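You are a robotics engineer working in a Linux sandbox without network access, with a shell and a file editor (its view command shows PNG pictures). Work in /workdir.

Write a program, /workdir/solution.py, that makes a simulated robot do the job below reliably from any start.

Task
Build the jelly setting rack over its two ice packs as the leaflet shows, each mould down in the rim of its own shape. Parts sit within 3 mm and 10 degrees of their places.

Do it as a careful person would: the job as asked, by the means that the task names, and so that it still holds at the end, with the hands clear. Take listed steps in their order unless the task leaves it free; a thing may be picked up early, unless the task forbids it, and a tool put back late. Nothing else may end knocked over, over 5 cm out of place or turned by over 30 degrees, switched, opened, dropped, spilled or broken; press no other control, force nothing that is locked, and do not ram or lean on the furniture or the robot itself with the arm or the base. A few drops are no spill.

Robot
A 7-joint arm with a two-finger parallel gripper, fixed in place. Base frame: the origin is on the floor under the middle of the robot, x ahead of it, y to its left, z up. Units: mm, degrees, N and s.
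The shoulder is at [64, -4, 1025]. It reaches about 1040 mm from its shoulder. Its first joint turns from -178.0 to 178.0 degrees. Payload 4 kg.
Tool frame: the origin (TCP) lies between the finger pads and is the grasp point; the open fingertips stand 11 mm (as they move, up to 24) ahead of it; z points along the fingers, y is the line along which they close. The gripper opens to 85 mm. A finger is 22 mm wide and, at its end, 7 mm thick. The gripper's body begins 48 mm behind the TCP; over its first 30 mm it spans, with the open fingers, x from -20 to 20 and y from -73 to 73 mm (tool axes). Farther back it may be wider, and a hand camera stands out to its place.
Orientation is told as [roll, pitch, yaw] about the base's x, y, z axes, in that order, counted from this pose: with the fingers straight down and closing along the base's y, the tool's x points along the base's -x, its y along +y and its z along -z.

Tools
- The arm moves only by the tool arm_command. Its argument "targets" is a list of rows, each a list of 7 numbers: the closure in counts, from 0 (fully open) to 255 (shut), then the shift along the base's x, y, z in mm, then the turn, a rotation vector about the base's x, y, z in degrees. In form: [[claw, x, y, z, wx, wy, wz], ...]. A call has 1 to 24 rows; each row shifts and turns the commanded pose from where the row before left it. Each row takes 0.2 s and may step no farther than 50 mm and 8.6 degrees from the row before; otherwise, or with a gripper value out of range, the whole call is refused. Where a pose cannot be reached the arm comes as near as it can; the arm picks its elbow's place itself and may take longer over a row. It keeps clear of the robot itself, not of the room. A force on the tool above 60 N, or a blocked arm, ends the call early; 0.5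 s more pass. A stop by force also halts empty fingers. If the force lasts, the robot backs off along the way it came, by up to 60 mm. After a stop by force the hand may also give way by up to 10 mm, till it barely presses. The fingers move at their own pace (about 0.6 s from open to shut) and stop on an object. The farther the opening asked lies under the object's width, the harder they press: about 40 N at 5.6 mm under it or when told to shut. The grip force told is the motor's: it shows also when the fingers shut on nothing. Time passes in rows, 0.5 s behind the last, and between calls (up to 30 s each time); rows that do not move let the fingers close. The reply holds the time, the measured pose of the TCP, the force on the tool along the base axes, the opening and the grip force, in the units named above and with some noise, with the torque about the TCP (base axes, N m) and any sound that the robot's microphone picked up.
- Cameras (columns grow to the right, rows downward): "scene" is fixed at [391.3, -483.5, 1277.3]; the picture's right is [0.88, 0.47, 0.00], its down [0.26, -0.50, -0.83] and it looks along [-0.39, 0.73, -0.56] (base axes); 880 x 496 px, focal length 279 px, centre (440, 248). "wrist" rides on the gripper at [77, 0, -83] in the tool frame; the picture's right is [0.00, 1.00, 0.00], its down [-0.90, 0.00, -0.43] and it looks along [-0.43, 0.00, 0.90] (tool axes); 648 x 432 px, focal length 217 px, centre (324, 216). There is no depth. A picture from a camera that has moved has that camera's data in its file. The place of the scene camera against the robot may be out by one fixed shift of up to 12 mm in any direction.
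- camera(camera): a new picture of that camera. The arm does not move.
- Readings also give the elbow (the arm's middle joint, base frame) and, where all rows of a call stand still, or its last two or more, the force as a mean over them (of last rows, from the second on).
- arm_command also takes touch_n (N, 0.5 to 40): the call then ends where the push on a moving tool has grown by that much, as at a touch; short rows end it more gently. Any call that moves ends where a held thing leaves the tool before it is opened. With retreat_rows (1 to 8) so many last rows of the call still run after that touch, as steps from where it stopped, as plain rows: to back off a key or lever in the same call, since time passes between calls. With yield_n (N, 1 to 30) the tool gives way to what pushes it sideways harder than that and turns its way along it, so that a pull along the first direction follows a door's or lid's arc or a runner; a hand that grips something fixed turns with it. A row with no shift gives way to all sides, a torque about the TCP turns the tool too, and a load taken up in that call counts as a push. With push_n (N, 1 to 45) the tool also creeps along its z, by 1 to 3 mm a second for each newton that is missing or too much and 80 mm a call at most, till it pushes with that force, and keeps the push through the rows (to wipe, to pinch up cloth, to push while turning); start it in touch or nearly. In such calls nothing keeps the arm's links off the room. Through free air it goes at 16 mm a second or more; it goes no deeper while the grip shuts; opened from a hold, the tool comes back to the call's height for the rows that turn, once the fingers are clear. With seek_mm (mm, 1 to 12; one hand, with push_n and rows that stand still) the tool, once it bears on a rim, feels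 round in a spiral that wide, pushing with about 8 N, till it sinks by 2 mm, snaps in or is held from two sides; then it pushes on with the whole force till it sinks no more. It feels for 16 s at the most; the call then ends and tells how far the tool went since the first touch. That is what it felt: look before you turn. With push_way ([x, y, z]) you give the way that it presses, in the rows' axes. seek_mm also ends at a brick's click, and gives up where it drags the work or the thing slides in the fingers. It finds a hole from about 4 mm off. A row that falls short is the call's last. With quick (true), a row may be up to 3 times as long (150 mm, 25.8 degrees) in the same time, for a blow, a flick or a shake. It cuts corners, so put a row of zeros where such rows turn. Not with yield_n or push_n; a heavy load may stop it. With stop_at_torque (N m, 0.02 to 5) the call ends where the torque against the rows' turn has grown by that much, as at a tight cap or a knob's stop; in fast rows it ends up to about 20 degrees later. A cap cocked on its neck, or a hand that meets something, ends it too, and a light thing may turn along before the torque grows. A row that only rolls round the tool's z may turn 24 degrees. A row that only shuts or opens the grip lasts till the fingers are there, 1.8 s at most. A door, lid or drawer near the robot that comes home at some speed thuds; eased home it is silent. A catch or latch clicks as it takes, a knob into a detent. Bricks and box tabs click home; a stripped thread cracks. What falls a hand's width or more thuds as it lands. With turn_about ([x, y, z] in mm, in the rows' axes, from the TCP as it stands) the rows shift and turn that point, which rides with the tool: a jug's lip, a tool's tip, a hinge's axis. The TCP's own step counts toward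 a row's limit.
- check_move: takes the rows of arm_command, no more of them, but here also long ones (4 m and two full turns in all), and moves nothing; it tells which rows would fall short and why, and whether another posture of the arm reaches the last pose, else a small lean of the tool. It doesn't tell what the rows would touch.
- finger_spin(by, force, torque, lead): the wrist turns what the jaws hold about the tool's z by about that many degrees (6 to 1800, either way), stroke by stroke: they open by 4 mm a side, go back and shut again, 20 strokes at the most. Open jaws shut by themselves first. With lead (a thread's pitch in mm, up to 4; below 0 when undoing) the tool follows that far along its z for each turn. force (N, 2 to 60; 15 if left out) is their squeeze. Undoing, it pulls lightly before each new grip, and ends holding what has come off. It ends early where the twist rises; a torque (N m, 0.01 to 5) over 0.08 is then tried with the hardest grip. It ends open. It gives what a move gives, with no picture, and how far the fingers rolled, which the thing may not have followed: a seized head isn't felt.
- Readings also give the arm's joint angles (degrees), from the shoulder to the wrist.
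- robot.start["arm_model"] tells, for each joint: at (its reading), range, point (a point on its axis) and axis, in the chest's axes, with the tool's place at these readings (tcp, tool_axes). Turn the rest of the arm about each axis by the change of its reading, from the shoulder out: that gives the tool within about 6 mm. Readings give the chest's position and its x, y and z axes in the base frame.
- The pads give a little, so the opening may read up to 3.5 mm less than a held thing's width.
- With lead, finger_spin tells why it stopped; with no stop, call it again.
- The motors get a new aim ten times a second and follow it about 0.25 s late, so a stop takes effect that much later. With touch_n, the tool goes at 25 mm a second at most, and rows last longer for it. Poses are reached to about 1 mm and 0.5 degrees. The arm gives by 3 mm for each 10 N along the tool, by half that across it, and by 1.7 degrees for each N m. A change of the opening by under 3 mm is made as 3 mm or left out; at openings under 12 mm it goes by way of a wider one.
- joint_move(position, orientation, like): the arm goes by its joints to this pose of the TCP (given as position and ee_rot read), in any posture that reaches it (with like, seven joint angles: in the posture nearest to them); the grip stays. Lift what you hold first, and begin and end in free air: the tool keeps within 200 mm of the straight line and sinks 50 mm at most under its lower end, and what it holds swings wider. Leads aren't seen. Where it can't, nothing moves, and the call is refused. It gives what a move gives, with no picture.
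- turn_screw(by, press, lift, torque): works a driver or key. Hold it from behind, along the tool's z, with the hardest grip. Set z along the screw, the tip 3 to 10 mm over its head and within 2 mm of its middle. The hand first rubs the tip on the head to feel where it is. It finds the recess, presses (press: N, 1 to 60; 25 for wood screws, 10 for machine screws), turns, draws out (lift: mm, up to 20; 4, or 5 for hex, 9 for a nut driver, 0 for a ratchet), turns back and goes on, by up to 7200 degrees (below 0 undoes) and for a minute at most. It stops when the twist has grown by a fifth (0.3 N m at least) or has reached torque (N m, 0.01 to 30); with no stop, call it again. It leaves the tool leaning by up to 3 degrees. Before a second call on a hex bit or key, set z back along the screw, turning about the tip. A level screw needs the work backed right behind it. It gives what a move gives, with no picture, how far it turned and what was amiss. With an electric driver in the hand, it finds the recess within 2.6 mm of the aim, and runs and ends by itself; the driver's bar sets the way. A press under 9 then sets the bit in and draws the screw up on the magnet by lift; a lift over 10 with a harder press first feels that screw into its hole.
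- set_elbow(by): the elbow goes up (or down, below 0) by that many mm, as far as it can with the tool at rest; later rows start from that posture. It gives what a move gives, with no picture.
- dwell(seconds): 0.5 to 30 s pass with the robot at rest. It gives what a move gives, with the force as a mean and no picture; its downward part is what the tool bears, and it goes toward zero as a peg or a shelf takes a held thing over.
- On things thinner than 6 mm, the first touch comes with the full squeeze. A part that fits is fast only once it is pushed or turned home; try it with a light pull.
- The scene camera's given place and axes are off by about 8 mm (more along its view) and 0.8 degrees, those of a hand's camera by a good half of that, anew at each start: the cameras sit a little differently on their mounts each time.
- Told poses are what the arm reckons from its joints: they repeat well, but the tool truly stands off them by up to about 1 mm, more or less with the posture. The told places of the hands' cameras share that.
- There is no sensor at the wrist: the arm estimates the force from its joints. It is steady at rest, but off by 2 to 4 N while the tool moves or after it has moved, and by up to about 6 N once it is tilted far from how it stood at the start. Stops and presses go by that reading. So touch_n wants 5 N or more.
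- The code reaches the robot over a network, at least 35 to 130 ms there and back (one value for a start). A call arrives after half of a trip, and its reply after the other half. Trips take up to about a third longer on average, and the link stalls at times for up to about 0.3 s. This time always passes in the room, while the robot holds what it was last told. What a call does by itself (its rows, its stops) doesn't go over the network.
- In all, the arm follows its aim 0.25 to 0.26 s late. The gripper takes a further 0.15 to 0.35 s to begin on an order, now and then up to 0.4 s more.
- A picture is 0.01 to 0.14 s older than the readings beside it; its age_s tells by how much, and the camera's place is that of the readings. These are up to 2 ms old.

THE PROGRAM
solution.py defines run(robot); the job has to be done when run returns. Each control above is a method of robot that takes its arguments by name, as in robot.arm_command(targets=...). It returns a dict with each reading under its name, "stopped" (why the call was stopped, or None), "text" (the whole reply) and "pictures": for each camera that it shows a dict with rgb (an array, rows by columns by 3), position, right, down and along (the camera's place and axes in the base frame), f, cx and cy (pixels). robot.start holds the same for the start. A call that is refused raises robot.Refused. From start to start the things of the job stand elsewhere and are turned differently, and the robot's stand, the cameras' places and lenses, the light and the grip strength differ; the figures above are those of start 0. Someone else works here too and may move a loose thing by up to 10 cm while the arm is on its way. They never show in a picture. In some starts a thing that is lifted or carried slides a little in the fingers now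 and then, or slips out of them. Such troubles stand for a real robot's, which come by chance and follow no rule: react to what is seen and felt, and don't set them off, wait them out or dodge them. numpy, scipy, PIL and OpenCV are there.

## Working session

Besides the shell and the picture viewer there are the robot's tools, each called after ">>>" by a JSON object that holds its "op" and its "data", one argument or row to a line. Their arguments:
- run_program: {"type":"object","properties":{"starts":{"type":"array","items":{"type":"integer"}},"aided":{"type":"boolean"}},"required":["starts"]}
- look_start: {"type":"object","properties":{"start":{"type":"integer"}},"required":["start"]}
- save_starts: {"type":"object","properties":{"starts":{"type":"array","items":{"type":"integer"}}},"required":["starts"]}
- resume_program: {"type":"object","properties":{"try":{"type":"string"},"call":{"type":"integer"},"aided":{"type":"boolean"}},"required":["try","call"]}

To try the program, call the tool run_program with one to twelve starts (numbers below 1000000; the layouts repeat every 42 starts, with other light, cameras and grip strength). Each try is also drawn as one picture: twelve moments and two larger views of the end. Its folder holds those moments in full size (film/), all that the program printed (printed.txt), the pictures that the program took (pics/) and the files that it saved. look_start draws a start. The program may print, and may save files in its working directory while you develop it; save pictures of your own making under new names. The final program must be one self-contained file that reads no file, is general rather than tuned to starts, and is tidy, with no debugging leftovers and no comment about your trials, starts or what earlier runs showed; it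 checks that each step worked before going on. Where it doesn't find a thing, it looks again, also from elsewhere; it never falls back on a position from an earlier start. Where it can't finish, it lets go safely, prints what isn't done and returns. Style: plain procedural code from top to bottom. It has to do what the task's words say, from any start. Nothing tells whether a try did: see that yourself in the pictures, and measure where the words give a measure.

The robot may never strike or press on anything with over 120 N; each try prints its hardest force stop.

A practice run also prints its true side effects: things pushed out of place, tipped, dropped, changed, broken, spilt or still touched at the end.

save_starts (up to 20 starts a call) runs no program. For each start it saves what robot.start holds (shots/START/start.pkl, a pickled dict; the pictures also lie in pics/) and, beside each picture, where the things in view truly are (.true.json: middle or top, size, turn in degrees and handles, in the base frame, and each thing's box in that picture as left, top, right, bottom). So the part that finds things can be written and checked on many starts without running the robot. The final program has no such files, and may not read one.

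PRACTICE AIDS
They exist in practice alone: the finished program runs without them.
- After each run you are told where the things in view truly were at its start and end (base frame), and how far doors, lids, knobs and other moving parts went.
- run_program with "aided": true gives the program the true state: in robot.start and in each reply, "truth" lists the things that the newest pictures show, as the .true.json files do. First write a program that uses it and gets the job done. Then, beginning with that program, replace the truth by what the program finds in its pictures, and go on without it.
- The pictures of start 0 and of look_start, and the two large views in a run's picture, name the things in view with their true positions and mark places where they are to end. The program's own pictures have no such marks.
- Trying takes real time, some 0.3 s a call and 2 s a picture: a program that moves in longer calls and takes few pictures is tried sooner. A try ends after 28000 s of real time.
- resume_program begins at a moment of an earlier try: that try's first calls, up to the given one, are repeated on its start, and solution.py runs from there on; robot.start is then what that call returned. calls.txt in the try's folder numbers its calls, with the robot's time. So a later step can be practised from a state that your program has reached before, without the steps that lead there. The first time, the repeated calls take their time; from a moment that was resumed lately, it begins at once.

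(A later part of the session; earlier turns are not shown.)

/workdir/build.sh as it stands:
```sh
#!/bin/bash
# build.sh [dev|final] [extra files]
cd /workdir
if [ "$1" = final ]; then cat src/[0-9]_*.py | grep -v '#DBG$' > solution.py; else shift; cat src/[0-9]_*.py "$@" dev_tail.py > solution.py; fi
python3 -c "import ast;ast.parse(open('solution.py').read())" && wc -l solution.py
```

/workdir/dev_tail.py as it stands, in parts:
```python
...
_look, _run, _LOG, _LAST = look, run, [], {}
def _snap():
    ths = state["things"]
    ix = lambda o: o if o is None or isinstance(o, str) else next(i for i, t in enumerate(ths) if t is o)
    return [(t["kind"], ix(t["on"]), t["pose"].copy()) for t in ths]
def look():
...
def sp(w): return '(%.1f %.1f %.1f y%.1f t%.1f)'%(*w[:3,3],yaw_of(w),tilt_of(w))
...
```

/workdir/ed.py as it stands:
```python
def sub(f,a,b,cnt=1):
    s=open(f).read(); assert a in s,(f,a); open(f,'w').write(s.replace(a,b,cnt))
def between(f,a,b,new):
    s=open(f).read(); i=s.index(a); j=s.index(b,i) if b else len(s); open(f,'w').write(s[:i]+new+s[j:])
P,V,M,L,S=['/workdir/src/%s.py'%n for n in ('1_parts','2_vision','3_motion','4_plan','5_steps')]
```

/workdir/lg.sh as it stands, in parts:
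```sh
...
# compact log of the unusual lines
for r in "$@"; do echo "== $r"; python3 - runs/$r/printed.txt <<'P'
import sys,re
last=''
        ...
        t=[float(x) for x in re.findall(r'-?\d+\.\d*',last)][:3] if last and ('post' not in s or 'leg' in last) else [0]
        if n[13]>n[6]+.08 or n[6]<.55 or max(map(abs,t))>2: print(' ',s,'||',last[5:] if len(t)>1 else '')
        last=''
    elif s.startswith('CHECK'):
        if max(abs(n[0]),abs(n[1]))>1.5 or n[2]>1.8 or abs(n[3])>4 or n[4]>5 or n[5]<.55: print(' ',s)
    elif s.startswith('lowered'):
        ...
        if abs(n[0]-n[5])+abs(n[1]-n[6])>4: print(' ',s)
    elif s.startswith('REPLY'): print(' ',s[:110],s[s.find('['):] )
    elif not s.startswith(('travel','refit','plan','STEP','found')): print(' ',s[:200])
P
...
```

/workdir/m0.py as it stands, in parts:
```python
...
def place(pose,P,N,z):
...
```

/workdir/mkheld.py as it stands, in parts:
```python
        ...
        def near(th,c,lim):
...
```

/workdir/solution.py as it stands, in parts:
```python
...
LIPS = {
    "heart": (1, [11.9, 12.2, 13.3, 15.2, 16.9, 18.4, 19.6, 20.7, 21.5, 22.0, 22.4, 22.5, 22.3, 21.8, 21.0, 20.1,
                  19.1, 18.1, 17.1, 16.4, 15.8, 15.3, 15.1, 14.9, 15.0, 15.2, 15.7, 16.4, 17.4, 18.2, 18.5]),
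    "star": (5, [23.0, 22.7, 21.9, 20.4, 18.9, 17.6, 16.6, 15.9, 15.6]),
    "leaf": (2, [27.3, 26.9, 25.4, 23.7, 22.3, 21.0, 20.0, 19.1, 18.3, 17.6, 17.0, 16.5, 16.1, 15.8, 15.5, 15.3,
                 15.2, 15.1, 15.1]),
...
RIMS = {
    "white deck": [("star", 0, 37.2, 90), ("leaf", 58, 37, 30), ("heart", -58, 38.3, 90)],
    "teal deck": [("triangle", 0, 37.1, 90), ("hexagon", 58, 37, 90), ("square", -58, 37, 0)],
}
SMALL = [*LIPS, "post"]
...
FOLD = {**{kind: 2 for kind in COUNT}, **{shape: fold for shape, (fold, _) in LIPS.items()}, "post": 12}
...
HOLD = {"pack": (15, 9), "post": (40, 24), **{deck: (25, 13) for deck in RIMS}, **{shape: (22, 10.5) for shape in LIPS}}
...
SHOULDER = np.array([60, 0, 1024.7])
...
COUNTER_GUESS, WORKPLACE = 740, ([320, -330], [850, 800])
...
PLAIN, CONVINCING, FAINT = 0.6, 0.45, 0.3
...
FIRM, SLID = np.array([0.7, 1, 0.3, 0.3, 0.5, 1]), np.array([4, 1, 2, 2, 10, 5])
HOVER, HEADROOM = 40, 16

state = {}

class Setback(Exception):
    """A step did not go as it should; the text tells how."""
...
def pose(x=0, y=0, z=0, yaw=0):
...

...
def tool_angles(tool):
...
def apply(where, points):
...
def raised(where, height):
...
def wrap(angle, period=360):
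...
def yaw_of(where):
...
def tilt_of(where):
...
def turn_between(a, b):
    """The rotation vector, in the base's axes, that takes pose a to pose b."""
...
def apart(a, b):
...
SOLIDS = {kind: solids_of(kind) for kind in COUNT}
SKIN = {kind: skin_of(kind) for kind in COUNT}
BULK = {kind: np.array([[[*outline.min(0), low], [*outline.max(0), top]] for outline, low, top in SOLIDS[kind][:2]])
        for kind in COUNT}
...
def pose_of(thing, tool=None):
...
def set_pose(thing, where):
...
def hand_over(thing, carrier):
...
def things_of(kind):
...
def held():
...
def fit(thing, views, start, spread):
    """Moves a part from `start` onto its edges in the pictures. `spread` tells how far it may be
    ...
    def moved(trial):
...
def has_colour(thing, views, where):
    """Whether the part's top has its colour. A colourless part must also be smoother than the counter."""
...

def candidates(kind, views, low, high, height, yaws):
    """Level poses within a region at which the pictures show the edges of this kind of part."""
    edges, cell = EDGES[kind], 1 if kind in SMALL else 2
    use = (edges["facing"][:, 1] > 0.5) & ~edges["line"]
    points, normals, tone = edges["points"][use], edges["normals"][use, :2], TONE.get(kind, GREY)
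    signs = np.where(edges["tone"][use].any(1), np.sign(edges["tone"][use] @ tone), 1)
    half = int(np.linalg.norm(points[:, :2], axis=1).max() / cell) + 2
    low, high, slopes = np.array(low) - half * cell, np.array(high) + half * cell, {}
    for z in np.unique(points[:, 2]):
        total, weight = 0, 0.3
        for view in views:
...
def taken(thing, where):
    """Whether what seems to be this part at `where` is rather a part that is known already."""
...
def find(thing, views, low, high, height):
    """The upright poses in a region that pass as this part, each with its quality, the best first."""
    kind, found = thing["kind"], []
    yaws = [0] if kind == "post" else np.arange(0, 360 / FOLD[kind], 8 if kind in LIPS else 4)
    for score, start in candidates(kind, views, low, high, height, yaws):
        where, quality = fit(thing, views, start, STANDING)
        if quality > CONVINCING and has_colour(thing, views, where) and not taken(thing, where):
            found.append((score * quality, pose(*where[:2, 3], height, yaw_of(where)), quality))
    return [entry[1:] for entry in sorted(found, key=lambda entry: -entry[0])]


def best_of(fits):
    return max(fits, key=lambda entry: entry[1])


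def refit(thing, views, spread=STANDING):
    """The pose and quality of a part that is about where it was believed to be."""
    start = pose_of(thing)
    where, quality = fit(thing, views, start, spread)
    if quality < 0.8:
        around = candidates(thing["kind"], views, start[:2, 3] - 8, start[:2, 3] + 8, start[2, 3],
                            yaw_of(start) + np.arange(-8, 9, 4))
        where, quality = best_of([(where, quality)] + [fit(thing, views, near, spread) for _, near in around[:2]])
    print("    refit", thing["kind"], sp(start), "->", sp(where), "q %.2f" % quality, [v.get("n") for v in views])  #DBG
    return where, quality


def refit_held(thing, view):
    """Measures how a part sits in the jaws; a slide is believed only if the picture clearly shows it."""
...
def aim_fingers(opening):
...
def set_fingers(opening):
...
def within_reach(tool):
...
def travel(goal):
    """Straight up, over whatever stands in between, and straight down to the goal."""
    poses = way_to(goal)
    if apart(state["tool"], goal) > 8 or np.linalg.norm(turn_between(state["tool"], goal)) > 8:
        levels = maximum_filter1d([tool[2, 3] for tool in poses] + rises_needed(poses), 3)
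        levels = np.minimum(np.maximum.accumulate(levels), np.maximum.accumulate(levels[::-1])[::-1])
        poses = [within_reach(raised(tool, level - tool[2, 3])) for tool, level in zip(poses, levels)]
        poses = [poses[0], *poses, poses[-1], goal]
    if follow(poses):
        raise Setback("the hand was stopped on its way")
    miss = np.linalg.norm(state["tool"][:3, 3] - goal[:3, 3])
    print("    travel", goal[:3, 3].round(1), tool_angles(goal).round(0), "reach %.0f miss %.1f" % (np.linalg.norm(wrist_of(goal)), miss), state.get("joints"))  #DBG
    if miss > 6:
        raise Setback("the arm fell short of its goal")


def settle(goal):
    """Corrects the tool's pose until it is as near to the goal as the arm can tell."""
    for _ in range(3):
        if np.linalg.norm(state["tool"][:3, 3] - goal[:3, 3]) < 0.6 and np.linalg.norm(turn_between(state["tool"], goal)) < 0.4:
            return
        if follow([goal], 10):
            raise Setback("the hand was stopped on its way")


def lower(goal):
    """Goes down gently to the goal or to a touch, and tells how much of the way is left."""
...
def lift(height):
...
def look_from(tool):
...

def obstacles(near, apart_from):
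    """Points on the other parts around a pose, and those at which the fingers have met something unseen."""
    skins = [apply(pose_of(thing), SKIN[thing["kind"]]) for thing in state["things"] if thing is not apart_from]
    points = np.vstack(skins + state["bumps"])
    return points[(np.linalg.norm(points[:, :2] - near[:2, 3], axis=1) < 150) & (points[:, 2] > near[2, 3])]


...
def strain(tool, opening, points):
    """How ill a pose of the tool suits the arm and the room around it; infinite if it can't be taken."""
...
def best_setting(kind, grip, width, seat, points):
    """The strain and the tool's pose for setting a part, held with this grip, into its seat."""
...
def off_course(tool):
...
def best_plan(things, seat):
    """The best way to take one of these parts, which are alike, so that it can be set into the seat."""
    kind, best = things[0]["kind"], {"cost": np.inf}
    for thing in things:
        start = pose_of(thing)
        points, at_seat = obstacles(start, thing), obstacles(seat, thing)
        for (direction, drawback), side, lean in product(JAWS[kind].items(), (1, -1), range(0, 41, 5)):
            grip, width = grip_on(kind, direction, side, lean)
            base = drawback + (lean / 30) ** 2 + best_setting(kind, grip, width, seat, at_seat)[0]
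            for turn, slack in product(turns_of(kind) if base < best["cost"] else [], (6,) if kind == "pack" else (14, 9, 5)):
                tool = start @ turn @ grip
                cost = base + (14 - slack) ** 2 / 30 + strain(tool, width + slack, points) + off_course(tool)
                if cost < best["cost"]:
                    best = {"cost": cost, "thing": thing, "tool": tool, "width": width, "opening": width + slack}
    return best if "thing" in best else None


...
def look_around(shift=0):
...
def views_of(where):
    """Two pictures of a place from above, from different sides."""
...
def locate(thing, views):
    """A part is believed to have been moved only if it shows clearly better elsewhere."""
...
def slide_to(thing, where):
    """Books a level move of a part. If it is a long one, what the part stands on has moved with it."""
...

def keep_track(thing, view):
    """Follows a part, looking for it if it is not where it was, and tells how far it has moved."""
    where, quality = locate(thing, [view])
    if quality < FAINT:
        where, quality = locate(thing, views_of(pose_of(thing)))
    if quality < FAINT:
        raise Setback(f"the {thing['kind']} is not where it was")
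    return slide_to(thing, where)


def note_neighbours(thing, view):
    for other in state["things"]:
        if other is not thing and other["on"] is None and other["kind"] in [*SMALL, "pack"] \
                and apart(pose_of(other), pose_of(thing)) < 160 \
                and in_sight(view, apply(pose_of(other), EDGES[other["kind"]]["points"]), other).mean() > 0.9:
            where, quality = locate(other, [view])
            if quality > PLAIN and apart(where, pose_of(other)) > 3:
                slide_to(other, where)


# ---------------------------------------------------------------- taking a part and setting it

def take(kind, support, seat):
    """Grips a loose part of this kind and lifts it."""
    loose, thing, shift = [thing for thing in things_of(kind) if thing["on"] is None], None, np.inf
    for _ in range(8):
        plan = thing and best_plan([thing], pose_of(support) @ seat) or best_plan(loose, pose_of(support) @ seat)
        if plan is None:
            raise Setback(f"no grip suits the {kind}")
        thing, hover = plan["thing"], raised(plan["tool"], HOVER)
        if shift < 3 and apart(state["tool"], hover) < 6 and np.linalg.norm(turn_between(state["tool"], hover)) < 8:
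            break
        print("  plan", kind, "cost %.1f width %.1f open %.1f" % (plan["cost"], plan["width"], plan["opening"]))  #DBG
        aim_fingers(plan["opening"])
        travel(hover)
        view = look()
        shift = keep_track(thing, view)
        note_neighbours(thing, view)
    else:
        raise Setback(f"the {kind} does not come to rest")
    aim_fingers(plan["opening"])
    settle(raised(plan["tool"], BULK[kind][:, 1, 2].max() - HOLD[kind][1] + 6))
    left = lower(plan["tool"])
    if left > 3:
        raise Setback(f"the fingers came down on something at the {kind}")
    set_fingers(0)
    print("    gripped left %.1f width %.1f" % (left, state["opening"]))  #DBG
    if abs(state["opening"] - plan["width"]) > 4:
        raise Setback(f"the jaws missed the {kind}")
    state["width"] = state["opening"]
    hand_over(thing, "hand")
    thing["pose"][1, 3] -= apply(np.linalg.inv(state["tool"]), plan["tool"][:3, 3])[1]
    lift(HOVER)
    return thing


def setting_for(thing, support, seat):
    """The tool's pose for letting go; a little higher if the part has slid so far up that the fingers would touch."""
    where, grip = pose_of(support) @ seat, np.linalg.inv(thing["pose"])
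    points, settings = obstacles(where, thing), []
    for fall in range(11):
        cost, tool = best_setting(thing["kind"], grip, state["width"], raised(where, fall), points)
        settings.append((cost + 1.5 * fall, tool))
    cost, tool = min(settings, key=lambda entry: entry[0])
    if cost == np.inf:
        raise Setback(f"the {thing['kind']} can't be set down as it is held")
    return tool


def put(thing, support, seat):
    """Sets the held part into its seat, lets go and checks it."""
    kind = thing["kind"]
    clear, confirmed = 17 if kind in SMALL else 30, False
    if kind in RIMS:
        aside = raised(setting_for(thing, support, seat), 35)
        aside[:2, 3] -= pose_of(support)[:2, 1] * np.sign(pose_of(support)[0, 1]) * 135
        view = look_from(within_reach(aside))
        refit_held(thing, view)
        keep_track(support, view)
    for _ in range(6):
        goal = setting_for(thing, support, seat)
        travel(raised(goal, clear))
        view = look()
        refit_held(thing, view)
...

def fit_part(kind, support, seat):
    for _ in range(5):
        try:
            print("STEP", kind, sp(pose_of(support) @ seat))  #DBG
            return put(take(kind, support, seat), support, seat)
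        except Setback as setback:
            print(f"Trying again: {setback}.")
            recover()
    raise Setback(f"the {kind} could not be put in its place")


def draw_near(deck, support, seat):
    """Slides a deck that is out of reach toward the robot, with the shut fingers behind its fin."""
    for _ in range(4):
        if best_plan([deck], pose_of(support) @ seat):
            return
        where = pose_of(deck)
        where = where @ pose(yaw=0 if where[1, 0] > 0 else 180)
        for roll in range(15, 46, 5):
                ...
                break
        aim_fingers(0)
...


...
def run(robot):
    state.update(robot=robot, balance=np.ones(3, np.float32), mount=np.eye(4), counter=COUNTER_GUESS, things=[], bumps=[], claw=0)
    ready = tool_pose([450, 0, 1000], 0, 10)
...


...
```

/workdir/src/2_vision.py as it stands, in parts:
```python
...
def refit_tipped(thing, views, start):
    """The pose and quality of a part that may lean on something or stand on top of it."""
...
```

```bash
cd /workdir && python3 - <<'E'
from ed import *
# vision: search at any height
sub(V,'''def best_of(fits):''','''def find_fallen(thing, views, low, high):
    """The pose and quality of a part that may have come to rest at any height, level or tipped."""
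    found = []
    for height in state["counter"] + np.arange(3, 110, 8):
        found += [(score, where) for score, where in candidates(thing["kind"], views, low, high, height)
                  if not taken(thing, where) and has_colour(thing, views, where)]
    fits = [refit_tipped(thing, views, where) for _, where in sorted(found, key=lambda entry: -entry[0])[:10]]
    fits = [(where, quality) for where, quality in fits if not taken(thing, where) and has_colour(thing, views, where)]
    print("    fallen", [(sp(w), round(float(q), 2)) for w, q in fits[:5]])  #DBG
    return best_of([(pose_of(thing), 0), *fits])


def best_of(fits):''')
sub(V,'''def candidates(kind, views, low, high, height, yaws):
    """Level poses within a region at which the pictures show the edges of this kind of part."""
''','''def candidates(kind, views, low, high, height, yaws=None):
    """Level poses within a region at which the pictures show the edges of this kind of part."""
    if yaws is None:
        yaws = [0] if kind == "post" else np.arange(0, 360 / FOLD[kind], 8 if kind in LIPS else 4)
''')
sub(V,'''    kind, found = thing["kind"], []
    yaws = [0] if kind == "post" else np.arange(0, 360 / FOLD[kind], 8 if kind in LIPS else 4)
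    for score, start in candidates(kind, views, low, high, height, yaws):''','''    found = []
    for score, start in candidates(thing["kind"], views, low, high, height):''')
between(S,'def keep_track(','def note_neighbours(','''def keep_track(thing, view):
    """Follows a part, looking for it if it is not where it was, and tells how far it has moved."""
    old = pose_of(thing)
    where, quality = locate(thing, [view])
    if quality < CONVINCING:
        where, quality = locate(thing, [view, *views_of(old)])
    if quality > CONVINCING:
        return slide_to(thing, where)
    if thing["on"] is not None:
        raise Setback(f"the {thing['kind']} is not where it was set")
    search(thing)
    return np.inf


def search(thing):
    """Finds a part that has fallen or gone: first around its last place, then on the whole counter."""
    last = pose_of(thing)[:2, 3]
    views = views_of(pose(*last, max(state["counter"], pose_of(thing)[2, 3] - 40)))
    where, quality = find_fallen(thing, views, last - 130, last + 130)
    if quality < PLAIN:
        where, quality = best_of([(where, quality), find_fallen(thing, look_around(), *WORKPLACE)])
    if quality < CONVINCING:
        raise Setback(f"the {thing['kind']} can't be found")
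    set_pose(thing, where)
    set_pose(thing, refit_tipped(thing, views_of(where), where)[0])
    print("  SEARCH", thing["kind"], sp(pose_of(thing)), "q %.2f" % quality)  #DBG


''')
between(S,'def take(','def setting_for(','''def take(kind, support, seat):
    """Grips a loose part of this kind and lifts it."""
    loose, thing, shift = [thing for thing in things_of(kind) if thing["on"] is None], None, np.inf
    for _ in range(8):
        plan = thing and best_plan([thing], pose_of(support) @ seat) or best_plan(loose, pose_of(support) @ seat)
        if plan is None:
            raise Setback(f"no grip suits the {kind}")
        thing = state["part"] = plan["thing"]
        hover = raised(plan["tool"], HOVER)
        if shift < 3 and near(hover, 7):
            break
        print("  plan", kind, "cost %.1f width %.1f open %.1f" % (plan["cost"], plan["width"], plan["opening"]))  #DBG
        aim_fingers(plan["opening"])
        travel(hover)
        view = look()
        shift = keep_track(thing, view)
        note_neighbours(thing, view)
    else:
        raise Setback(f"the {kind} does not come to rest")
    aim_fingers(plan["opening"])
    settle(raised(plan["tool"], BULK[kind][:, 1, 2].max() - HOLD[kind][1] + 6))
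    left = lower(plan["tool"])
    if left > 3:
        thing["shunned"] = thing.get("shunned", []) + [plan["tool"]]
        raise Setback(f"the fingers came down on something at the {kind}")
    set_fingers(0)
    print("    gripped left %.1f width %.1f" % (left, state["opening"]))  #DBG
    if abs(state["opening"] - plan["width"]) > 4:
        set_fingers(plan["opening"])
        raise Setback(f"the jaws missed the {kind}")
    state.update(width=state["opening"], source=pose_of(thing))
    hand_over(thing, "hand")
    thing["pose"][1, 3] -= apply(np.linalg.inv(state["tool"]), plan["tool"][:3, 3])[1]
    lift(HOVER)


''')
between(S,'def setting_for(','def draw_near(','''def setting_for(thing, where):
    """The tool's pose for letting go; a little higher if the part has slid so far up that the fingers would touch."""
    grip, points, settings = np.linalg.inv(thing["pose"]), obstacles(where, thing), []
    for fall in range(11):
        cost, tool = best_setting(thing["kind"], grip, state["width"], raised(where, fall), points)
        settings.append((cost + 1.5 * fall, tool))
    cost, tool = min(settings, key=lambda entry: entry[0])
    if cost == np.inf:
        raise Setback(f"the {thing['kind']} can't be set down as it is held")
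    return tool


def line_up(thing, support, seat):
    """Brings the held part just over its seat, measures both, and gives the tool's pose for setting it."""
    kind, confirmed = thing["kind"], False
    if kind in RIMS:  # a held deck hides what is below it
        aside = raised(setting_for(thing, pose_of(support) @ seat), 35)
        aside[:2, 3] -= pose_of(support)[:2, 1] * np.sign(pose_of(support)[0, 1]) * 135
        view = look_from(within_reach(aside))
        refit_held(thing, view)
        keep_track(support, view)
    for _ in range(5):
        travel(raised(setting_for(thing, pose_of(support) @ seat), 17 if kind in SMALL else 30))
        view = look()
        refit_held(thing, view)
        if kind not in RIMS and not confirmed:
            keep_track(support, view)
        confirmed = state["tool"] is not view["tool"]
        goal = setting_for(thing, pose_of(support) @ seat)
        if near(goal, 5):
            return goal
    raise Setback(f"the {kind} can't be lined up with its place")


def put(thing, support, seat):
    """Sets the held part into its seat, lets go and checks it."""
    for nudge in NUDGES:
        goal = line_up(thing, support, seat)
        goal[:2, 3] += pose(yaw=tool_angles(goal)[0])[:2, :2] @ nudge
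        settle(raised(goal, 13))
        left = lower(raised(goal, -1.5)) - 1.5
        print("    lowered left %.1f" % left, (state["tool"][:3, 3] - goal[:3, 3]).round(1), turn_between(goal, state["tool"]).round(1))  #DBG
        if left < 3:
            break
        lift(20)
    else:
        raise Setback(f"the {thing['kind']} does not go down into its place")
    let_go()
    inward = -np.sign(state["tool"][:2, 1] @ (state["tool"][:2, 3] - SHOULDER[:2]))
    views = [look(), look_from(within_reach(state["tool"] @ pose(y=80 * inward)))]
    if not seated(thing, support, seat, views) and not seated(thing, support, seat, views + views_of(pose_of(thing))):
        raise Setback(f"the {thing['kind']} does not sit in its place")


def let_go():
    hand_over(held(), None)
    set_fingers(state["opening"] + 5.5)
    lift(HOVER + 10)


def seated(thing, support, seat, views):
    """Whether the pictures show a part in its seat. If so, it is booked as sitting there."""
    kind = thing["kind"]
    below, sureness = refit(support, views)
    if sureness > CONVINCING:
        slide_to(support, below)
    where, quality = refit_tipped(thing, views, pose_of(thing))
    off, top = np.linalg.inv(pose_of(support) @ seat) @ where, np.array([0, 0, SOLIDS[kind][0][2]])
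    miss = apply(off, top) - top
    turn = 0 if kind == "post" else wrap(yaw_of(off), 360 / FOLD[kind])
    print("  CHECK", kind, miss.round(1), "turn %.1f tilt %.1f q %.2f" % (turn, tilt_of(off), quality), views[0].get("n"))  #DBG
    if quality < CONVINCING or np.linalg.norm(miss[:2]) > 2.3 or miss[2] > 2 or abs(turn) > 7 or tilt_of(off) > 5:
        return False
    thing.update(on=support, pose=seat if kind == "post" else seat @ pose(*miss[:2], 0, yaw_of(off)))
    return True


def free_hand():
    """Sets a part that is still held back where it came from, and raises the hand."""
    if held():
        set_fingers(0)
        if state["opening"] < state["width"] - 4:
            print(f"The {held()['kind']} has slipped out of the fingers.")
            hand_over(held(), None)
    if held():
        tool = pose(*state["source"][:3, 3], yaw_of(state["source"])) @ np.linalg.inv(held()["pose"])
        travel(raised(tool, 20))
        lower(raised(tool, -8))
        let_go()
    else:
        lift(HOVER)


def fit_part(kind, support, seat):
    """One step of the leaflet. After a setback, the part is looked for and taken anew."""
    state["part"], astray = None, False
    for _ in range(8):
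        try:
            if astray:
                free_hand()
                if state["part"]:
                    search(state["part"])
                    if seated(state["part"], support, seat, views_of(pose_of(state["part"]))):
                        return
            print("STEP", kind, sp(pose_of(support) @ seat))  #DBG
            if kind in RIMS:
                draw_near(things_of(kind)[0], support, seat)
            take(kind, support, seat)
            return put(held(), support, seat)
        except Setback as setback:
            print(f"Setback: {setback}.")
            astray = True
    raise Setback(f"the {kind} could not be put in its place")


''')
sub(S,'''            if kind in RIMS:
                draw_near(things_of(kind)[0], support, seat)
            fit_part(kind, support, seat)''','''            fit_part(kind, support, seat)''')
sub(S,', bumps=[]','')
sub(L,'''    """Points on the other parts around a pose, and those at which the fingers have met something unseen."""
    skins = [apply(pose_of(thing), SKIN[thing["kind"]]) for thing in state["things"] if thing is not apart_from]
    points = np.vstack(skins + state["bumps"])
''','''    """Points on the other parts around a pose."""
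    points = np.vstack([apply(pose_of(thing), SKIN[thing["kind"]]) for thing in state["things"] if thing is not apart_from])
''')
sub(L,'''strain(tool, width + slack, points) + off_course(tool)
''','''strain(tool, width + slack, points) + off_course(tool)
                cost += 8 * sum(apart(tool, old) < 15 and abs(tool[:3, 1] @ old[:3, 1]) > 0.9
                                for old in thing.get("shunned", []))
''')
sub(M,'''def settle(goal):''','''def near(goal, tolerance):
    """Whether the tool stands straight above or below this pose."""
    return apart(state["tool"], goal) < tolerance and np.linalg.norm(turn_between(state["tool"], goal)) < tolerance


def settle(goal):''')
sub(M,'if apart(state["tool"], goal) > 8 or np.linalg.norm(turn_between(state["tool"], goal)) > 8:','if not near(goal, 8):')
sub(P,'HOVER, HEADROOM = 40, 16','''HOVER, HEADROOM = 40, 16
# Offsets, along and across the jaws, for further tries to set a part that does not go down.
NUDGES = [(0, 0), (0, 0), (2.5, 0), (-2.5, 0), (0, 2), (0, -2)]''')
sub(L,'def obstacles(near, apart_from):','def obstacles(place, apart_from):')
sub(L,'near[:2, 3], axis=1) < 150) & (points[:, 2] > near[2, 3])','place[:2, 3], axis=1) < 150) & (points[:, 2] > place[2, 3])')
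sub(V,'[fit(thing, views, near, spread) for _, near in around[:2]]','[fit(thing, views, guess, spread) for _, guess in around[:2]]')
# dev tail: log to a file
sub('dev_tail.py','def _snap():','''import builtins as _bi
_LOGF = open("log.txt", "w")
def print(*a):
    _bi.print(*a, file=_LOGF, flush=True)
    if a and isinstance(a[0], str) and a[0].startswith(("Setback", "Not done", "The ")): _bi.print(*a)
def _snap():''')
sub('lg.sh','printed.txt','log.txt')
sub('lg.sh',"if n[13]>n[6]+.08 or n[6]<.55 or max(map(abs,t))>2: print","if n[13]<.6 or max(map(abs,n[10:13]))>2.5 or max(map(abs,n[7:10]))>5 or 2<np.linalg.norm(np.array(t)-n[7:10])<15 and 'tria' not in s and len(t)>1: print")
sub('lg.sh','import sys,re','import sys,re,numpy as np')
sub('lg.sh',"elif s.startswith('REPLY'): print(' ',s[:110],s[s.find('['):] )","elif s.startswith('REPLY'):\n        if 'changed by as much' not in s or 'sound' in s: print(' ',s[:110],s[s.find('['):] )")
sub('lg.sh',"'STEP','found'","'STEP','found','calibrated'")
sub('lg.sh',"n[4]>5 or n[5]<.55","n[4]>3.5 or n[5]<.55")
E
./build.sh dev; python3 -m pyflakes solution.py 2>/dev/null | head
```

```text
1265 solution.py
```

>>> {"op": "run_program", "data": {
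  "starts": [2,9,10,11,12,13,14,15],
  "aided": true
}}

```text
start 2: the program ran to its end; ended at 659 s after 379 calls; force stops 0; side effects: none; picture: runs/013_start2/film.png
truly, at the start (base frame, mm): ice pan middle [694.0, 302.0, 759.0], turned 90.0 degrees; flat ice pack middle [468.0, 419.0, 753.0], turned -86.0 degrees; flat ice pack middle [473.0, 343.0, 753.0], turned -86.0 degrees; mould deck middle [496.0, 652.0, 761.0], turned -92.0 degrees; deep heart mould middle [579.0, 78.0, 755.0], turned -92.0 degrees; deep heart mould middle [504.0, 80.0, 755.0], turned -92.0 degrees; deep star mould middle [501.0, -70.0, 755.0], turned -92.0 degrees; deep star mould middle [655.0, 76.0, 755.0], turned -92.0 degrees; deep leaf mould middle [649.0, -74.0, 755.0], turned -92.0 degrees; deep leaf mould middle [574.0, -72.0, 755.0], turned -92.0 degrees; mould deck middle [652.0, 647.0, 761.0], turned -92.0 degrees; deep square mould middle [726.0, -1.0, 755.0], turned -92.0 degrees; deep square mould middle [651.0, 1.0, 755.0], turned -92.0 degrees; deep triangle mould middle [506.0, 5.0, 755.0], turned -92.0 degrees; deep triangle mould middle [732.0, 74.0, 755.0], turned -92.0 degrees; deep hexagon mould middle [576.0, 3.0, 755.0], turned -92.0 degrees
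truly, at the end (base frame, mm): ice pan middle [694.0, 302.0, 759.0], turned 90.0 degrees; mould deck middle [695.0, 302.0, 786.0], turned -89.0 degrees; mould deck middle [695.0, 302.0, 846.0], turned -89.0 degrees; deep square mould middle [659.0, 243.0, 843.0], turned -89.0 degrees; deep square mould middle [732.0, 360.0, 843.0], turned -89.0 degrees; deep triangle mould middle [661.0, 305.0, 843.0], turned -29.0 degrees; deep triangle mould middle [737.0, 302.0, 843.0], turned -89.0 degrees; deep hexagon mould middle [733.0, 243.0, 843.0], turned -89.0 degrees; deep hexagon mould middle [658.0, 359.0, 843.0], turned -89.0 degrees; rack leg middle [751.0, 204.0, 803.0], turned -86.0 degrees; rack leg middle [639.0, 399.0, 803.0], turned -87.0 degrees; rack leg middle [749.0, 400.0, 803.0], turned -117.0 degrees; rack leg middle [642.0, 203.0, 803.0], turned -86.0 degrees; ice tray middle [473.0, 331.0, 748.0], turned -86.0 degrees; shapes tray middle [614.0, 2.0, 748.0], turned -92.0 degrees; leaflet middle [904.0, 453.0, 873.0], turned -89.0 degrees

start 9: the program ran to its end; ended at 672 s after 400 calls; force stops 0; side effects: none; picture: runs/013_start9/film.png
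truly, at the start (base frame, mm): ice pan middle [730.0, 272.0, 759.0], turned -89.0 degrees; flat ice pack middle [553.0, 361.0, 753.0], turned -96.0 degrees; flat ice pack middle [545.0, 286.0, 753.0], turned -96.0 degrees; mould deck middle [568.0, 583.0, 761.0], turned -92.0 degrees; deep heart mould middle [620.0, 32.0, 755.0], turned -88.0 degrees; deep heart mould middle [545.0, 29.0, 755.0], turned -88.0 degrees; deep star mould middle [551.0, -121.0, 755.0], turned -88.0 degrees; deep star mould middle [695.0, 34.0, 755.0], turned -88.0 degrees; deep leaf mould middle [699.0, -116.0, 755.0], turned -88.0 degrees; deep leaf mould middle [624.0, -118.0, 755.0], turned -88.0 degrees; mould deck middle [724.0, 576.0, 761.0], turned -92.0 degrees; deep square mould middle [771.0, -38.0, 755.0], turned -88.0 degrees; deep square mould middle [696.0, -41.0, 755.0], turned -88.0 degrees; deep triangle mould middle [551.0, -46.0, 755.0], turned -88.0 degrees; deep triangle mould middle [773.0, 37.0, 755.0], turned -88.0 degrees; deep hexagon mould middle [621.0, -43.0, 755.0], turned -88.0 degrees
truly, at the end (base frame, mm): ice pan middle [730.0, 272.0, 759.0], turned -89.0 degrees; mould deck middle [731.0, 272.0, 786.0], turned -89.0 degrees; deep heart mould middle [695.0, 214.0, 783.0], turned 91.0 degrees; deep star mould middle [695.0, 272.0, 783.0], turned -53.0 degrees; deep leaf mould middle [694.0, 330.0, 783.0], turned -89.0 degrees; mould deck middle [731.0, 272.0, 846.0], turned -89.0 degrees; deep square mould middle [767.0, 330.0, 843.0], turned -89.0 degrees; deep square mould middle [694.0, 213.0, 843.0], turned -89.0 degrees; deep triangle mould middle [696.0, 276.0, 843.0], turned -29.0 degrees; deep triangle mould middle [772.0, 272.0, 843.0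], turned -88.0 degrees; deep hexagon mould middle [769.0, 215.0, 843.0], turned -89.0 degrees; deep hexagon mould middle [693.0, 329.0, 843.0], turned -89.0 degrees; rack leg middle [787.0, 175.0, 803.0], turned -110.0 degrees; rack leg middle [677.0, 173.0, 803.0], turned -95.0 degrees; rack leg middle [784.0, 370.0, 803.0], turned -80.0 degrees; rack leg middle [675.0, 369.0, 803.0], turned -95.0 degrees

start 10: the program ran to its end; ended at 648 s after 381 calls; force stops 0; side effects: none; picture: runs/013_start10/film.png
truly, at the start (base frame, mm): ice pan middle [576.0, 311.0, 759.0], turned -98.0 degrees; flat ice pack middle [388.0, 413.0, 753.0], turned -94.0 degrees; flat ice pack middle [383.0, 337.0, 753.0], turned -94.0 degrees; mould deck middle [430.0, 651.0, 761.0], turned -84.0 degrees; deep heart mould middle [469.0, 106.0, 755.0], turned -91.0 degrees; deep heart mould middle [394.0, 108.0, 755.0], turned -91.0 degrees; deep star mould middle [390.0, -43.0, 755.0], turned -91.0 degrees; deep star mould middle [544.0, 104.0, 755.0], turned -91.0 degrees; deep leaf mould middle [538.0, -46.0, 755.0], turned -91.0 degrees; deep leaf mould middle [463.0, -44.0, 755.0], turned -91.0 degrees; mould deck middle [585.0, 668.0, 761.0], turned -84.0 degrees; deep square mould middle [615.0, 27.0, 755.0], turned -91.0 degrees; deep square mould middle [540.0, 29.0, 755.0], turned -91.0 degrees; deep triangle mould middle [395.0, 33.0, 755.0], turned -91.0 degrees; deep triangle mould middle [622.0, 102.0, 755.0], turned -91.0 degrees; deep hexagon mould middle [465.0, 31.0, 755.0], turned -91.0 degrees
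truly, at the end (base frame, mm): ice pan middle [556.0, 380.0, 759.0], turned -97.0 degrees; mould deck middle [556.0, 380.0, 786.0], turned -96.0 degrees; deep heart mould middle [513.0, 327.0, 783.0], turned 84.0 degrees; deep star mould middle [521.0, 385.0, 783.0], turned -60.0 degrees; deep leaf mould middle [526.0, 442.0, 783.0], turned -96.0 degrees; mould deck middle [556.0, 380.0, 846.0], turned -96.0 degrees; deep square mould middle [600.0, 434.0, 843.0], turned -96.0 degrees; deep square mould middle [514.0, 326.0, 843.0], turned -96.0 degrees; deep triangle mould middle [523.0, 388.0, 843.0], turned -36.0 degrees; deep triangle mould middle [599.0, 376.0, 843.0], turned -96.0 degrees; deep hexagon mould middle [526.0, 442.0, 843.0], turned -96.0 degrees; deep hexagon mould middle [588.0, 319.0, 843.0], turned -96.0 degrees; rack leg middle [492.0, 289.0, 803.0], turned -100.0 degrees; rack leg middle [600.0, 277.0, 803.0], turned -100.0 degrees; rack leg middle [512.0, 483.0, 803.0], turned -100.0 degrees; rack leg middle [622.0, 472.0, 803.0], turned -100.0 degrees

start 11: the program ran to its end; ended at 720 s after 388 calls; force stops 0; side effects: none; picture: runs/013_start11/film.png
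truly, at the start (base frame, mm): ice pan middle [643.0, 337.0, 759.0], turned -79.0 degrees; flat ice pack middle [457.0, 419.0, 753.0], turned -94.0 degrees; flat ice pack middle [452.0, 343.0, 753.0], turned -94.0 degrees; mould deck middle [472.0, 668.0, 761.0], turned -93.0 degrees; deep heart mould middle [523.0, 92.0, 755.0], turned -93.0 degrees; deep heart mould middle [448.0, 96.0, 755.0], turned -93.0 degrees; deep star mould middle [440.0, -54.0, 755.0], turned -93.0 degrees; deep star mould middle [598.0, 87.0, 755.0], turned -93.0 degrees; deep leaf mould middle [588.0, -62.0, 755.0], turned -93.0 degrees; deep leaf mould middle [513.0, -58.0, 755.0], turned -93.0 degrees; mould deck middle [627.0, 660.0, 761.0], turned -93.0 degrees; deep square mould middle [667.0, 9.0, 755.0], turned -93.0 degrees; deep square mould middle [592.0, 13.0, 755.0], turned -93.0 degrees; deep triangle mould middle [447.0, 21.0, 755.0], turned -93.0 degrees; deep triangle mould middle [676.0, 83.0, 755.0], turned -93.0 degrees; deep hexagon mould middle [517.0, 17.0, 755.0], turned -93.0 degrees
truly, at the end (base frame, mm): ice pan middle [643.0, 337.0, 759.0], turned -79.0 degrees; mould deck middle [645.0, 337.0, 786.0], turned -79.0 degrees; deep star mould middle [610.0, 330.0, 783.0], turned -116.0 degrees; deep leaf mould middle [599.0, 389.0, 783.0], turned -80.0 degrees; mould deck middle [645.0, 338.0, 846.0], turned -79.0 degrees; deep square mould middle [619.0, 274.0, 843.0], turned -79.0 degrees; deep square mould middle [671.0, 402.0, 843.0], turned -169.0 degrees; deep triangle mould middle [611.0, 335.0, 843.0], turned -19.0 degrees; deep triangle mould middle [686.0, 346.0, 843.0], turned -79.0 degrees; deep hexagon mould middle [693.0, 287.0, 843.0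], turned -80.0 degrees; deep hexagon mould middle [599.0, 388.0, 843.0], turned -79.0 degrees; rack leg middle [609.0, 231.0, 803.0], turned -84.0 degrees; rack leg middle [682.0, 444.0, 803.0], turned -85.0 degrees; rack leg middle [573.0, 424.0, 803.0], turned -84.0 degrees; rack leg middle [718.0, 251.0, 803.0], turned -83.0 degrees; ice tray middle [451.0, 331.0, 748.0], turned -94.0 degrees
Setback: the white deck does not sit in its place.

start 12: the program ran to its end; ended at 648 s after 382 calls; force stops 0; side effects: none; picture: runs/013_start12/film.png
truly, at the start (base frame, mm): ice pan middle [597.0, 325.0, 759.0], turned -91.0 degrees; flat ice pack middle [413.0, 418.0, 753.0], turned -88.0 degrees; flat ice pack middle [416.0, 342.0, 753.0], turned -88.0 degrees; mould deck middle [491.0, 670.0, 761.0], turned -91.0 degrees; deep heart mould middle [528.0, 88.0, 755.0], turned -93.0 degrees; deep heart mould middle [453.0, 91.0, 755.0], turned -93.0 degrees; deep star mould middle [446.0, -59.0, 755.0], turned -93.0 degrees; deep star mould middle [603.0, 84.0, 755.0], turned -93.0 degrees; deep leaf mould middle [594.0, -66.0, 755.0], turned -93.0 degrees; deep leaf mould middle [519.0, -62.0, 755.0], turned -93.0 degrees; mould deck middle [647.0, 668.0, 761.0], turned -91.0 degrees; deep square mould middle [673.0, 5.0, 755.0], turned -93.0 degrees; deep square mould middle [598.0, 9.0, 755.0], turned -93.0 degrees; deep triangle mould middle [452.0, 17.0, 755.0], turned -93.0 degrees; deep triangle mould middle [681.0, 80.0, 755.0], turned -93.0 degrees; deep hexagon mould middle [523.0, 13.0, 755.0], turned -93.0 degrees
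truly, at the end (base frame, mm): ice pan middle [597.0, 325.0, 759.0], turned -91.0 degrees; mould deck middle [598.0, 325.0, 786.0], turned -91.0 degrees; deep heart mould middle [560.0, 268.0, 783.0], turned 89.0 degrees; deep star mould middle [564.0, 327.0, 783.0], turned -54.0 degrees; deep leaf mould middle [562.0, 383.0, 783.0], turned -89.0 degrees; deep leaf mould middle [635.0, 267.0, 783.0], turned -90.0 degrees; mould deck middle [599.0, 325.0, 846.0], turned -91.0 degrees; deep square mould middle [562.0, 268.0, 843.0], turned -90.0 degrees; deep square mould middle [638.0, 383.0, 843.0], turned -91.0 degrees; deep triangle mould middle [564.0, 329.0, 843.0], turned -31.0 degrees; deep triangle mould middle [640.0, 326.0, 843.0], turned -91.0 degrees; deep hexagon mould middle [635.0, 267.0, 843.0], turned -91.0 degrees; deep hexagon mould middle [562.0, 384.0, 843.0], turned -90.0 degrees; rack leg middle [543.0, 228.0, 803.0], turned -89.0 degrees; rack leg middle [652.0, 227.0, 803.0], turned -90.0 degrees; rack leg middle [544.0, 424.0, 803.0], turned -89.0 degrees

start 13: the program ran to its end; ended at 716 s after 415 calls; force stops 0; side effects: none; picture: runs/013_start13/film.png
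truly, at the start (base frame, mm): ice pan middle [627.0, 175.0, 759.0], turned -77.0 degrees; flat ice pack middle [439.0, 261.0, 753.0], turned -87.0 degrees; flat ice pack middle [443.0, 185.0, 753.0], turned -87.0 degrees; mould deck middle [458.0, 505.0, 761.0], turned -93.0 degrees; deep heart mould middle [521.0, -90.0, 755.0], turned -89.0 degrees; deep heart mould middle [446.0, -92.0, 755.0], turned -89.0 degrees; deep star mould middle [450.0, -242.0, 755.0], turned -89.0 degrees; deep star mould middle [596.0, -89.0, 755.0], turned -89.0 degrees; deep leaf mould middle [598.0, -239.0, 755.0], turned -89.0 degrees; deep leaf mould middle [523.0, -240.0, 755.0], turned -89.0 degrees; mould deck middle [614.0, 496.0, 761.0], turned -93.0 degrees; deep square mould middle [671.0, -162.0, 755.0], turned -89.0 degrees; deep square mould middle [596.0, -164.0, 755.0], turned -89.0 degrees; deep triangle mould middle [451.0, -167.0, 755.0], turned -89.0 degrees; deep triangle mould middle [674.0, -87.0, 755.0], turned -89.0 degrees; deep hexagon mould middle [521.0, -165.0, 755.0], turned -89.0 degrees
truly, at the end (base frame, mm): ice pan middle [627.0, 175.0, 759.0], turned -77.0 degrees; mould deck middle [628.0, 174.0, 786.0], turned -78.0 degrees; deep heart mould middle [603.0, 110.0, 783.0], turned 104.0 degrees; deep star mould middle [593.0, 167.0, 783.0], turned -42.0 degrees; deep leaf mould middle [580.0, 223.0, 783.0], turned -79.0 degrees; mould deck middle [628.0, 174.0, 846.0], turned -78.0 degrees; deep square mould middle [605.0, 110.0, 843.0], turned -78.0 degrees; deep square mould middle [653.0, 239.0, 843.0], turned -78.0 degrees; deep triangle mould middle [594.0, 170.0, 843.0], turned -19.0 degrees; deep triangle mould middle [670.0,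 183.0, 843.0], turned -78.0 degrees; deep hexagon mould middle [677.0, 126.0, 843.0], turned -78.0 degrees; deep hexagon mould middle [580.0, 224.0, 843.0], turned -78.0 degrees; rack leg middle [594.0, 67.0, 803.0], turned -75.0 degrees; rack leg middle [554.0, 258.0, 803.0], turned -75.0 degrees; rack leg middle [702.0, 90.0, 803.0], turned -74.0 degrees; rack leg middle [661.0, 281.0, 803.0], turned -75.0 degrees
Setback: the heart does not sit in its place.

start 14: the program ran to its end; ended at 661 s after 390 calls; force stops 0; side effects: none; picture: runs/013_start14/film.png
truly, at the start (base frame, mm): ice pan middle [622.0, 235.0, 759.0], turned -109.0 degrees; flat ice pack middle [423.0, 310.0, 753.0], turned -89.0 degrees; flat ice pack middle [425.0, 234.0, 753.0], turned -89.0 degrees; mould deck middle [488.0, 565.0, 761.0], turned -90.0 degrees; deep heart mould middle [528.0, -17.0, 755.0], turned -94.0 degrees; deep heart mould middle [453.0, -12.0, 755.0], turned -94.0 degrees; deep star mould middle [443.0, -162.0, 755.0], turned -94.0 degrees; deep star mould middle [603.0, -23.0, 755.0], turned -94.0 degrees; deep leaf mould middle [591.0, -172.0, 755.0], turned -94.0 degrees; deep leaf mould middle [516.0, -167.0, 755.0], turned -94.0 degrees; mould deck middle [644.0, 565.0, 761.0], turned -90.0 degrees; deep square mould middle [671.0, -102.0, 755.0], turned -94.0 degrees; deep square mould middle [596.0, -97.0, 755.0], turned -94.0 degrees; deep triangle mould middle [451.0, -87.0, 755.0], turned -94.0 degrees; deep triangle mould middle [680.0, -28.0, 755.0], turned -94.0 degrees; deep hexagon mould middle [521.0, -92.0, 755.0], turned -94.0 degrees
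truly, at the end (base frame, mm): ice pan middle [622.0, 235.0, 759.0], turned -109.0 degrees; mould deck middle [623.0, 235.0, 786.0], turned -109.0 degrees; deep heart mould middle [569.0, 192.0, 783.0], turned 71.0 degrees; deep star mould middle [590.0, 248.0, 783.0], turned -73.0 degrees; deep leaf mould middle [640.0, 168.0, 783.0], turned -109.0 degrees; deep leaf mould middle [607.0, 302.0, 783.0], turned -109.0 degrees; mould deck middle [624.0, 235.0, 846.0], turned -109.0 degrees; deep square mould middle [570.0, 191.0, 843.0], turned -109.0 degrees; deep square mould middle [677.0, 278.0, 843.0], turned -109.0 degrees; deep triangle mould middle [593.0, 250.0, 843.0], turned -49.0 degrees; deep triangle mould middle [663.0, 221.0, 843.0], turned -109.0 degrees; deep hexagon mould middle [607.0, 302.0, 843.0], turned -109.0 degrees; deep hexagon mould middle [640.0, 167.0, 843.0], turned -109.0 degrees; rack leg middle [539.0, 161.0, 803.0], turned -78.0 degrees; rack leg middle [643.0, 124.0, 803.0], turned -77.0 degrees; rack leg middle [603.0, 345.0, 803.0], turned -77.0 degrees

start 15: the program ran to its end; ended at 652 s after 379 calls; force stops 0; side effects: none; picture: runs/013_start15/film.png
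truly, at the start (base frame, mm): ice pan middle [622.0, 215.0, 759.0], turned -105.0 degrees; flat ice pack middle [410.0, 317.0, 753.0], turned -84.0 degrees; flat ice pack middle [418.0, 242.0, 753.0], turned -84.0 degrees; mould deck middle [472.0, 548.0, 761.0], turned -91.0 degrees; deep heart mould middle [535.0, 2.0, 755.0], turned -92.0 degrees; deep heart mould middle [460.0, 4.0, 755.0], turned -92.0 degrees; deep star mould middle [456.0, -146.0, 755.0], turned -92.0 degrees; deep star mould middle [610.0, -1.0, 755.0], turned -92.0 degrees; deep leaf mould middle [604.0, -151.0, 755.0], turned -92.0 degrees; deep leaf mould middle [529.0, -148.0, 755.0], turned -92.0 degrees; mould deck middle [628.0, 546.0, 761.0], turned -91.0 degrees; deep square mould middle [681.0, -78.0, 755.0], turned -92.0 degrees; deep square mould middle [606.0, -76.0, 755.0], turned -92.0 degrees; deep triangle mould middle [461.0, -71.0, 755.0], turned -92.0 degrees; deep triangle mould middle [688.0, -3.0, 755.0], turned -92.0 degrees; deep hexagon mould middle [531.0, -73.0, 755.0], turned -92.0 degrees
truly, at the end (base frame, mm): ice pan middle [622.0, 215.0, 759.0], turned -105.0 degrees; mould deck middle [623.0, 214.0, 786.0], turned -105.0 degrees; deep heart mould middle [573.0, 168.0, 783.0], turned 75.0 degrees; deep star mould middle [589.0, 224.0, 783.0], turned -68.0 degrees; deep leaf mould middle [602.0, 280.0, 783.0], turned -105.0 degrees; mould deck middle [624.0, 215.0, 846.0], turned -105.0 degrees; deep square mould middle [675.0, 263.0, 843.0], turned -105.0 degrees; deep square mould middle [574.0, 168.0, 843.0], turned -105.0 degrees; deep triangle mould middle [591.0, 228.0, 843.0], turned -45.0 degrees; deep triangle mould middle [665.0, 205.0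, 843.0], turned -105.0 degrees; deep hexagon mould middle [603.0, 281.0, 843.0], turned -105.0 degrees; deep hexagon mould middle [645.0, 149.0, 843.0], turned -104.0 degrees; rack leg middle [702.0, 296.0, 803.0], turned -99.0 degrees; rack leg middle [545.0, 134.0, 803.0], turned -99.0 degrees; rack leg middle [595.0, 323.0, 803.0], turned -99.0 degrees; rack leg middle [652.0, 106.0, 803.0], turned -98.0 degrees
```

```bash
cd /workdir && ./lg.sh 013_start{2,9,10,11,12,13,14,15} | cut -c1-230
```

```text
== 013_start2
  real seconds 741.2676753997803 cpu 107.024849813 sim None
== 013_start9
  CHECK leaf [0.2 0.7 0.3] turn 0.2 tilt 4.4 q 0.96 31
  held heart firm [-0.9 1.6 0.2 | 0.2 0.3 -1.8] q 0.67 slid [-2.0 0.4 -0.7 | -1.1 -1.3 3.1] q 0.89 38 || deep heart mould [-1.3 0. -0.8] yaw -3 tilt 2 mine 0.5 38
  CHECK heart [ 0.4 -0.2 -0.8] turn -1.4 tilt 3.9 q 0.94 39
  lowered left 1.4 [0.1 0.2 1.4] [ 0.3 -0.
  real seconds 781.7704918384552 cpu 109.00308669 sim None
== 013_start10
  nearby pan (576.9 311.3 740.2 y82.2 t0.0) -> (556.1 380.1 740.2 y83.5 t0.0) q 0.57
  CHECK post [ 0.5 -0.5 -0.1] turn 0.0 tilt 3.8 q 0.54 56
  CHECK post [ 0.3 -0.8 0.6] turn 0.0 tilt 0.5 q 0.53 60
  CHECK teal deck [-0.3 -0. 0.9] turn 0.3 tilt 0.2 q 0.52 65
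  real seconds 727.0679910182953 cpu 113.009491951 sim None
== 013_start11
  CHECK white deck [-4.1 -1.1 0.3] turn -0.1 tilt 0.1 q 0.68 19
  CHECK white deck [-4.2 -1. 0.2] turn -0.2 tilt 0.2 q 0.68 19
  Setback: the white deck does not sit in its place.
  fallen [('(644.7 337.4 767.7 y100.4 t0.2)', 0.71), ('(638.7 331.5 780.0 y100.5 t0.7)', -0.08), ('(644.7 337.4 767.7 y100.4 t0.2)', 0.71), ('(643.7 349.1 782.0 y100.4 t1.2)', -0.07), ('(659.9 338.9 767
  SEARCH white deck (644.7 337.3 767.9 y100.4 t0.2) q 0.71
  CHECK square [ 0.5 -0.4 0.4] turn 0.1 tilt 4.4 q 0.95 97
  real seconds 827.2738728523254 cpu 144.702943612 sim None
== 013_start12
  held star firm [-1.2 0.1 -0.3 | -0.3 -0.7 -0.2] q 0.67 slid [-1.8 -0.5 -1.9 | 0.4 -4.0 0.2] q 0.92 22 || deep star mould [-2. -0.6 -1.6] yaw -18 tilt 4 mine 0.2 22
  held heart firm [-2.2 0.1 -0.4 | 0.1 -0.5 -1.4] q 0.55 slid [-1.5 0.1 -3.4 | 0.3 -2.6 -2.0] q 0.90 38 || deep heart mould [-0.9 0.6 -2.8] yaw 1 tilt 2 mine 0.4 38
  nearby post (438.9 271.5 753.1 y-0.0 t0.0) -> (442.9 273.7 753.1 y0.0 t0.0) q 0.50
  CHECK square [0.1 1.6 0.4] turn -0.3 tilt 1.3 q 0.95 87
  real seconds 754.3174645900726 cpu 111.623888113 sim None
== 013_start13
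  held white deck firm [0.3 0.4 -0.5 | 0.0 -0.1 0.2] q 0.57 slid [0.2 0.4 -0.7 | 0.1 -0.3 0.2] q 0.57 17 || mould deck [-0.8 -0.8 -0.4] yaw -0 tilt 0 mine 0.3 17
  CHECK heart [ 0.1 -0. -0.9] turn 0.6 tilt 5.5 q 0.86 44
  CHECK heart [ 0. -0.1 -0.6] turn 0.3 tilt 6.4 q 0.90 44
  Setback: the heart does not sit in its place.
  fallen [('(604.7 111.4 770.7 y-167.7 t0.9)', 0.86), ('(604.7 111.4 770.7 y-167.7 t0.8)', 0.86), ('(629.9 208.6 814.2 y23.2 t3.3)', 0.13)]
  SEARCH heart (600.8 111.5 769.5 y-167.1 t10.3) q 0.86
  CHECK heart [-0.1 -0.3 -2.1] turn -0.0 tilt 10.0 q 0.91 52
  held heart firm [-0.0 -0.3 -0.0 | 0.0 -0.0 0.0] q -0.20 slid [-1.8 0.8 -3.2 | -1.5 4.5 2.3] q 0.87 55 || deep heart mould [-2.8 1.1 -4.1] yaw -1 tilt 9 mine 0.2 55
  CHECK post [ 0.6 0.4 -0.2] turn 0.0 tilt 3.6 q 0.53 65
  CHECK post [-0.6 -0.4 0.5] turn 0.0 tilt 0.6 q 0.54 69
  CHECK post [ 0.8 0.7 -0.7] turn 0.0 tilt 4.6 q 0.59 73
  real seconds 828.8523054122925 cpu 130.365262455 sim None
== 013_start14
  held star firm [-0.2 0.2 0.0 | 0.0 -0.2 -0.0] q 0.94 slid [-0.2 0.2 0.0 | 0.0 -0.2 -0.0] q 0.94 22 || deep star mould [0.6 2.4 0.7] yaw -18 tilt 0 mine 0.1 22
  held leaf firm [0.1 0.3 -0.0 | 0.0 -0.2 -0.5] q 0.17 slid [-0.5 0.0 -7.7 | 0.6 -0.6 -2.2] q 0.84 30 || deep leaf mould [-0.1 -0.5 -7.5] yaw -28 tilt 1 mine 0.1 30
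  real seconds 749.191499710083 cpu 112.25842515 sim None
== 013_start15
  CHECK square [-1. 0.1 -0.3] turn -0.2 tilt 4.6 q 0.86 86
  real seconds 753.1984469890594 cpu 111.84641517 sim None
```

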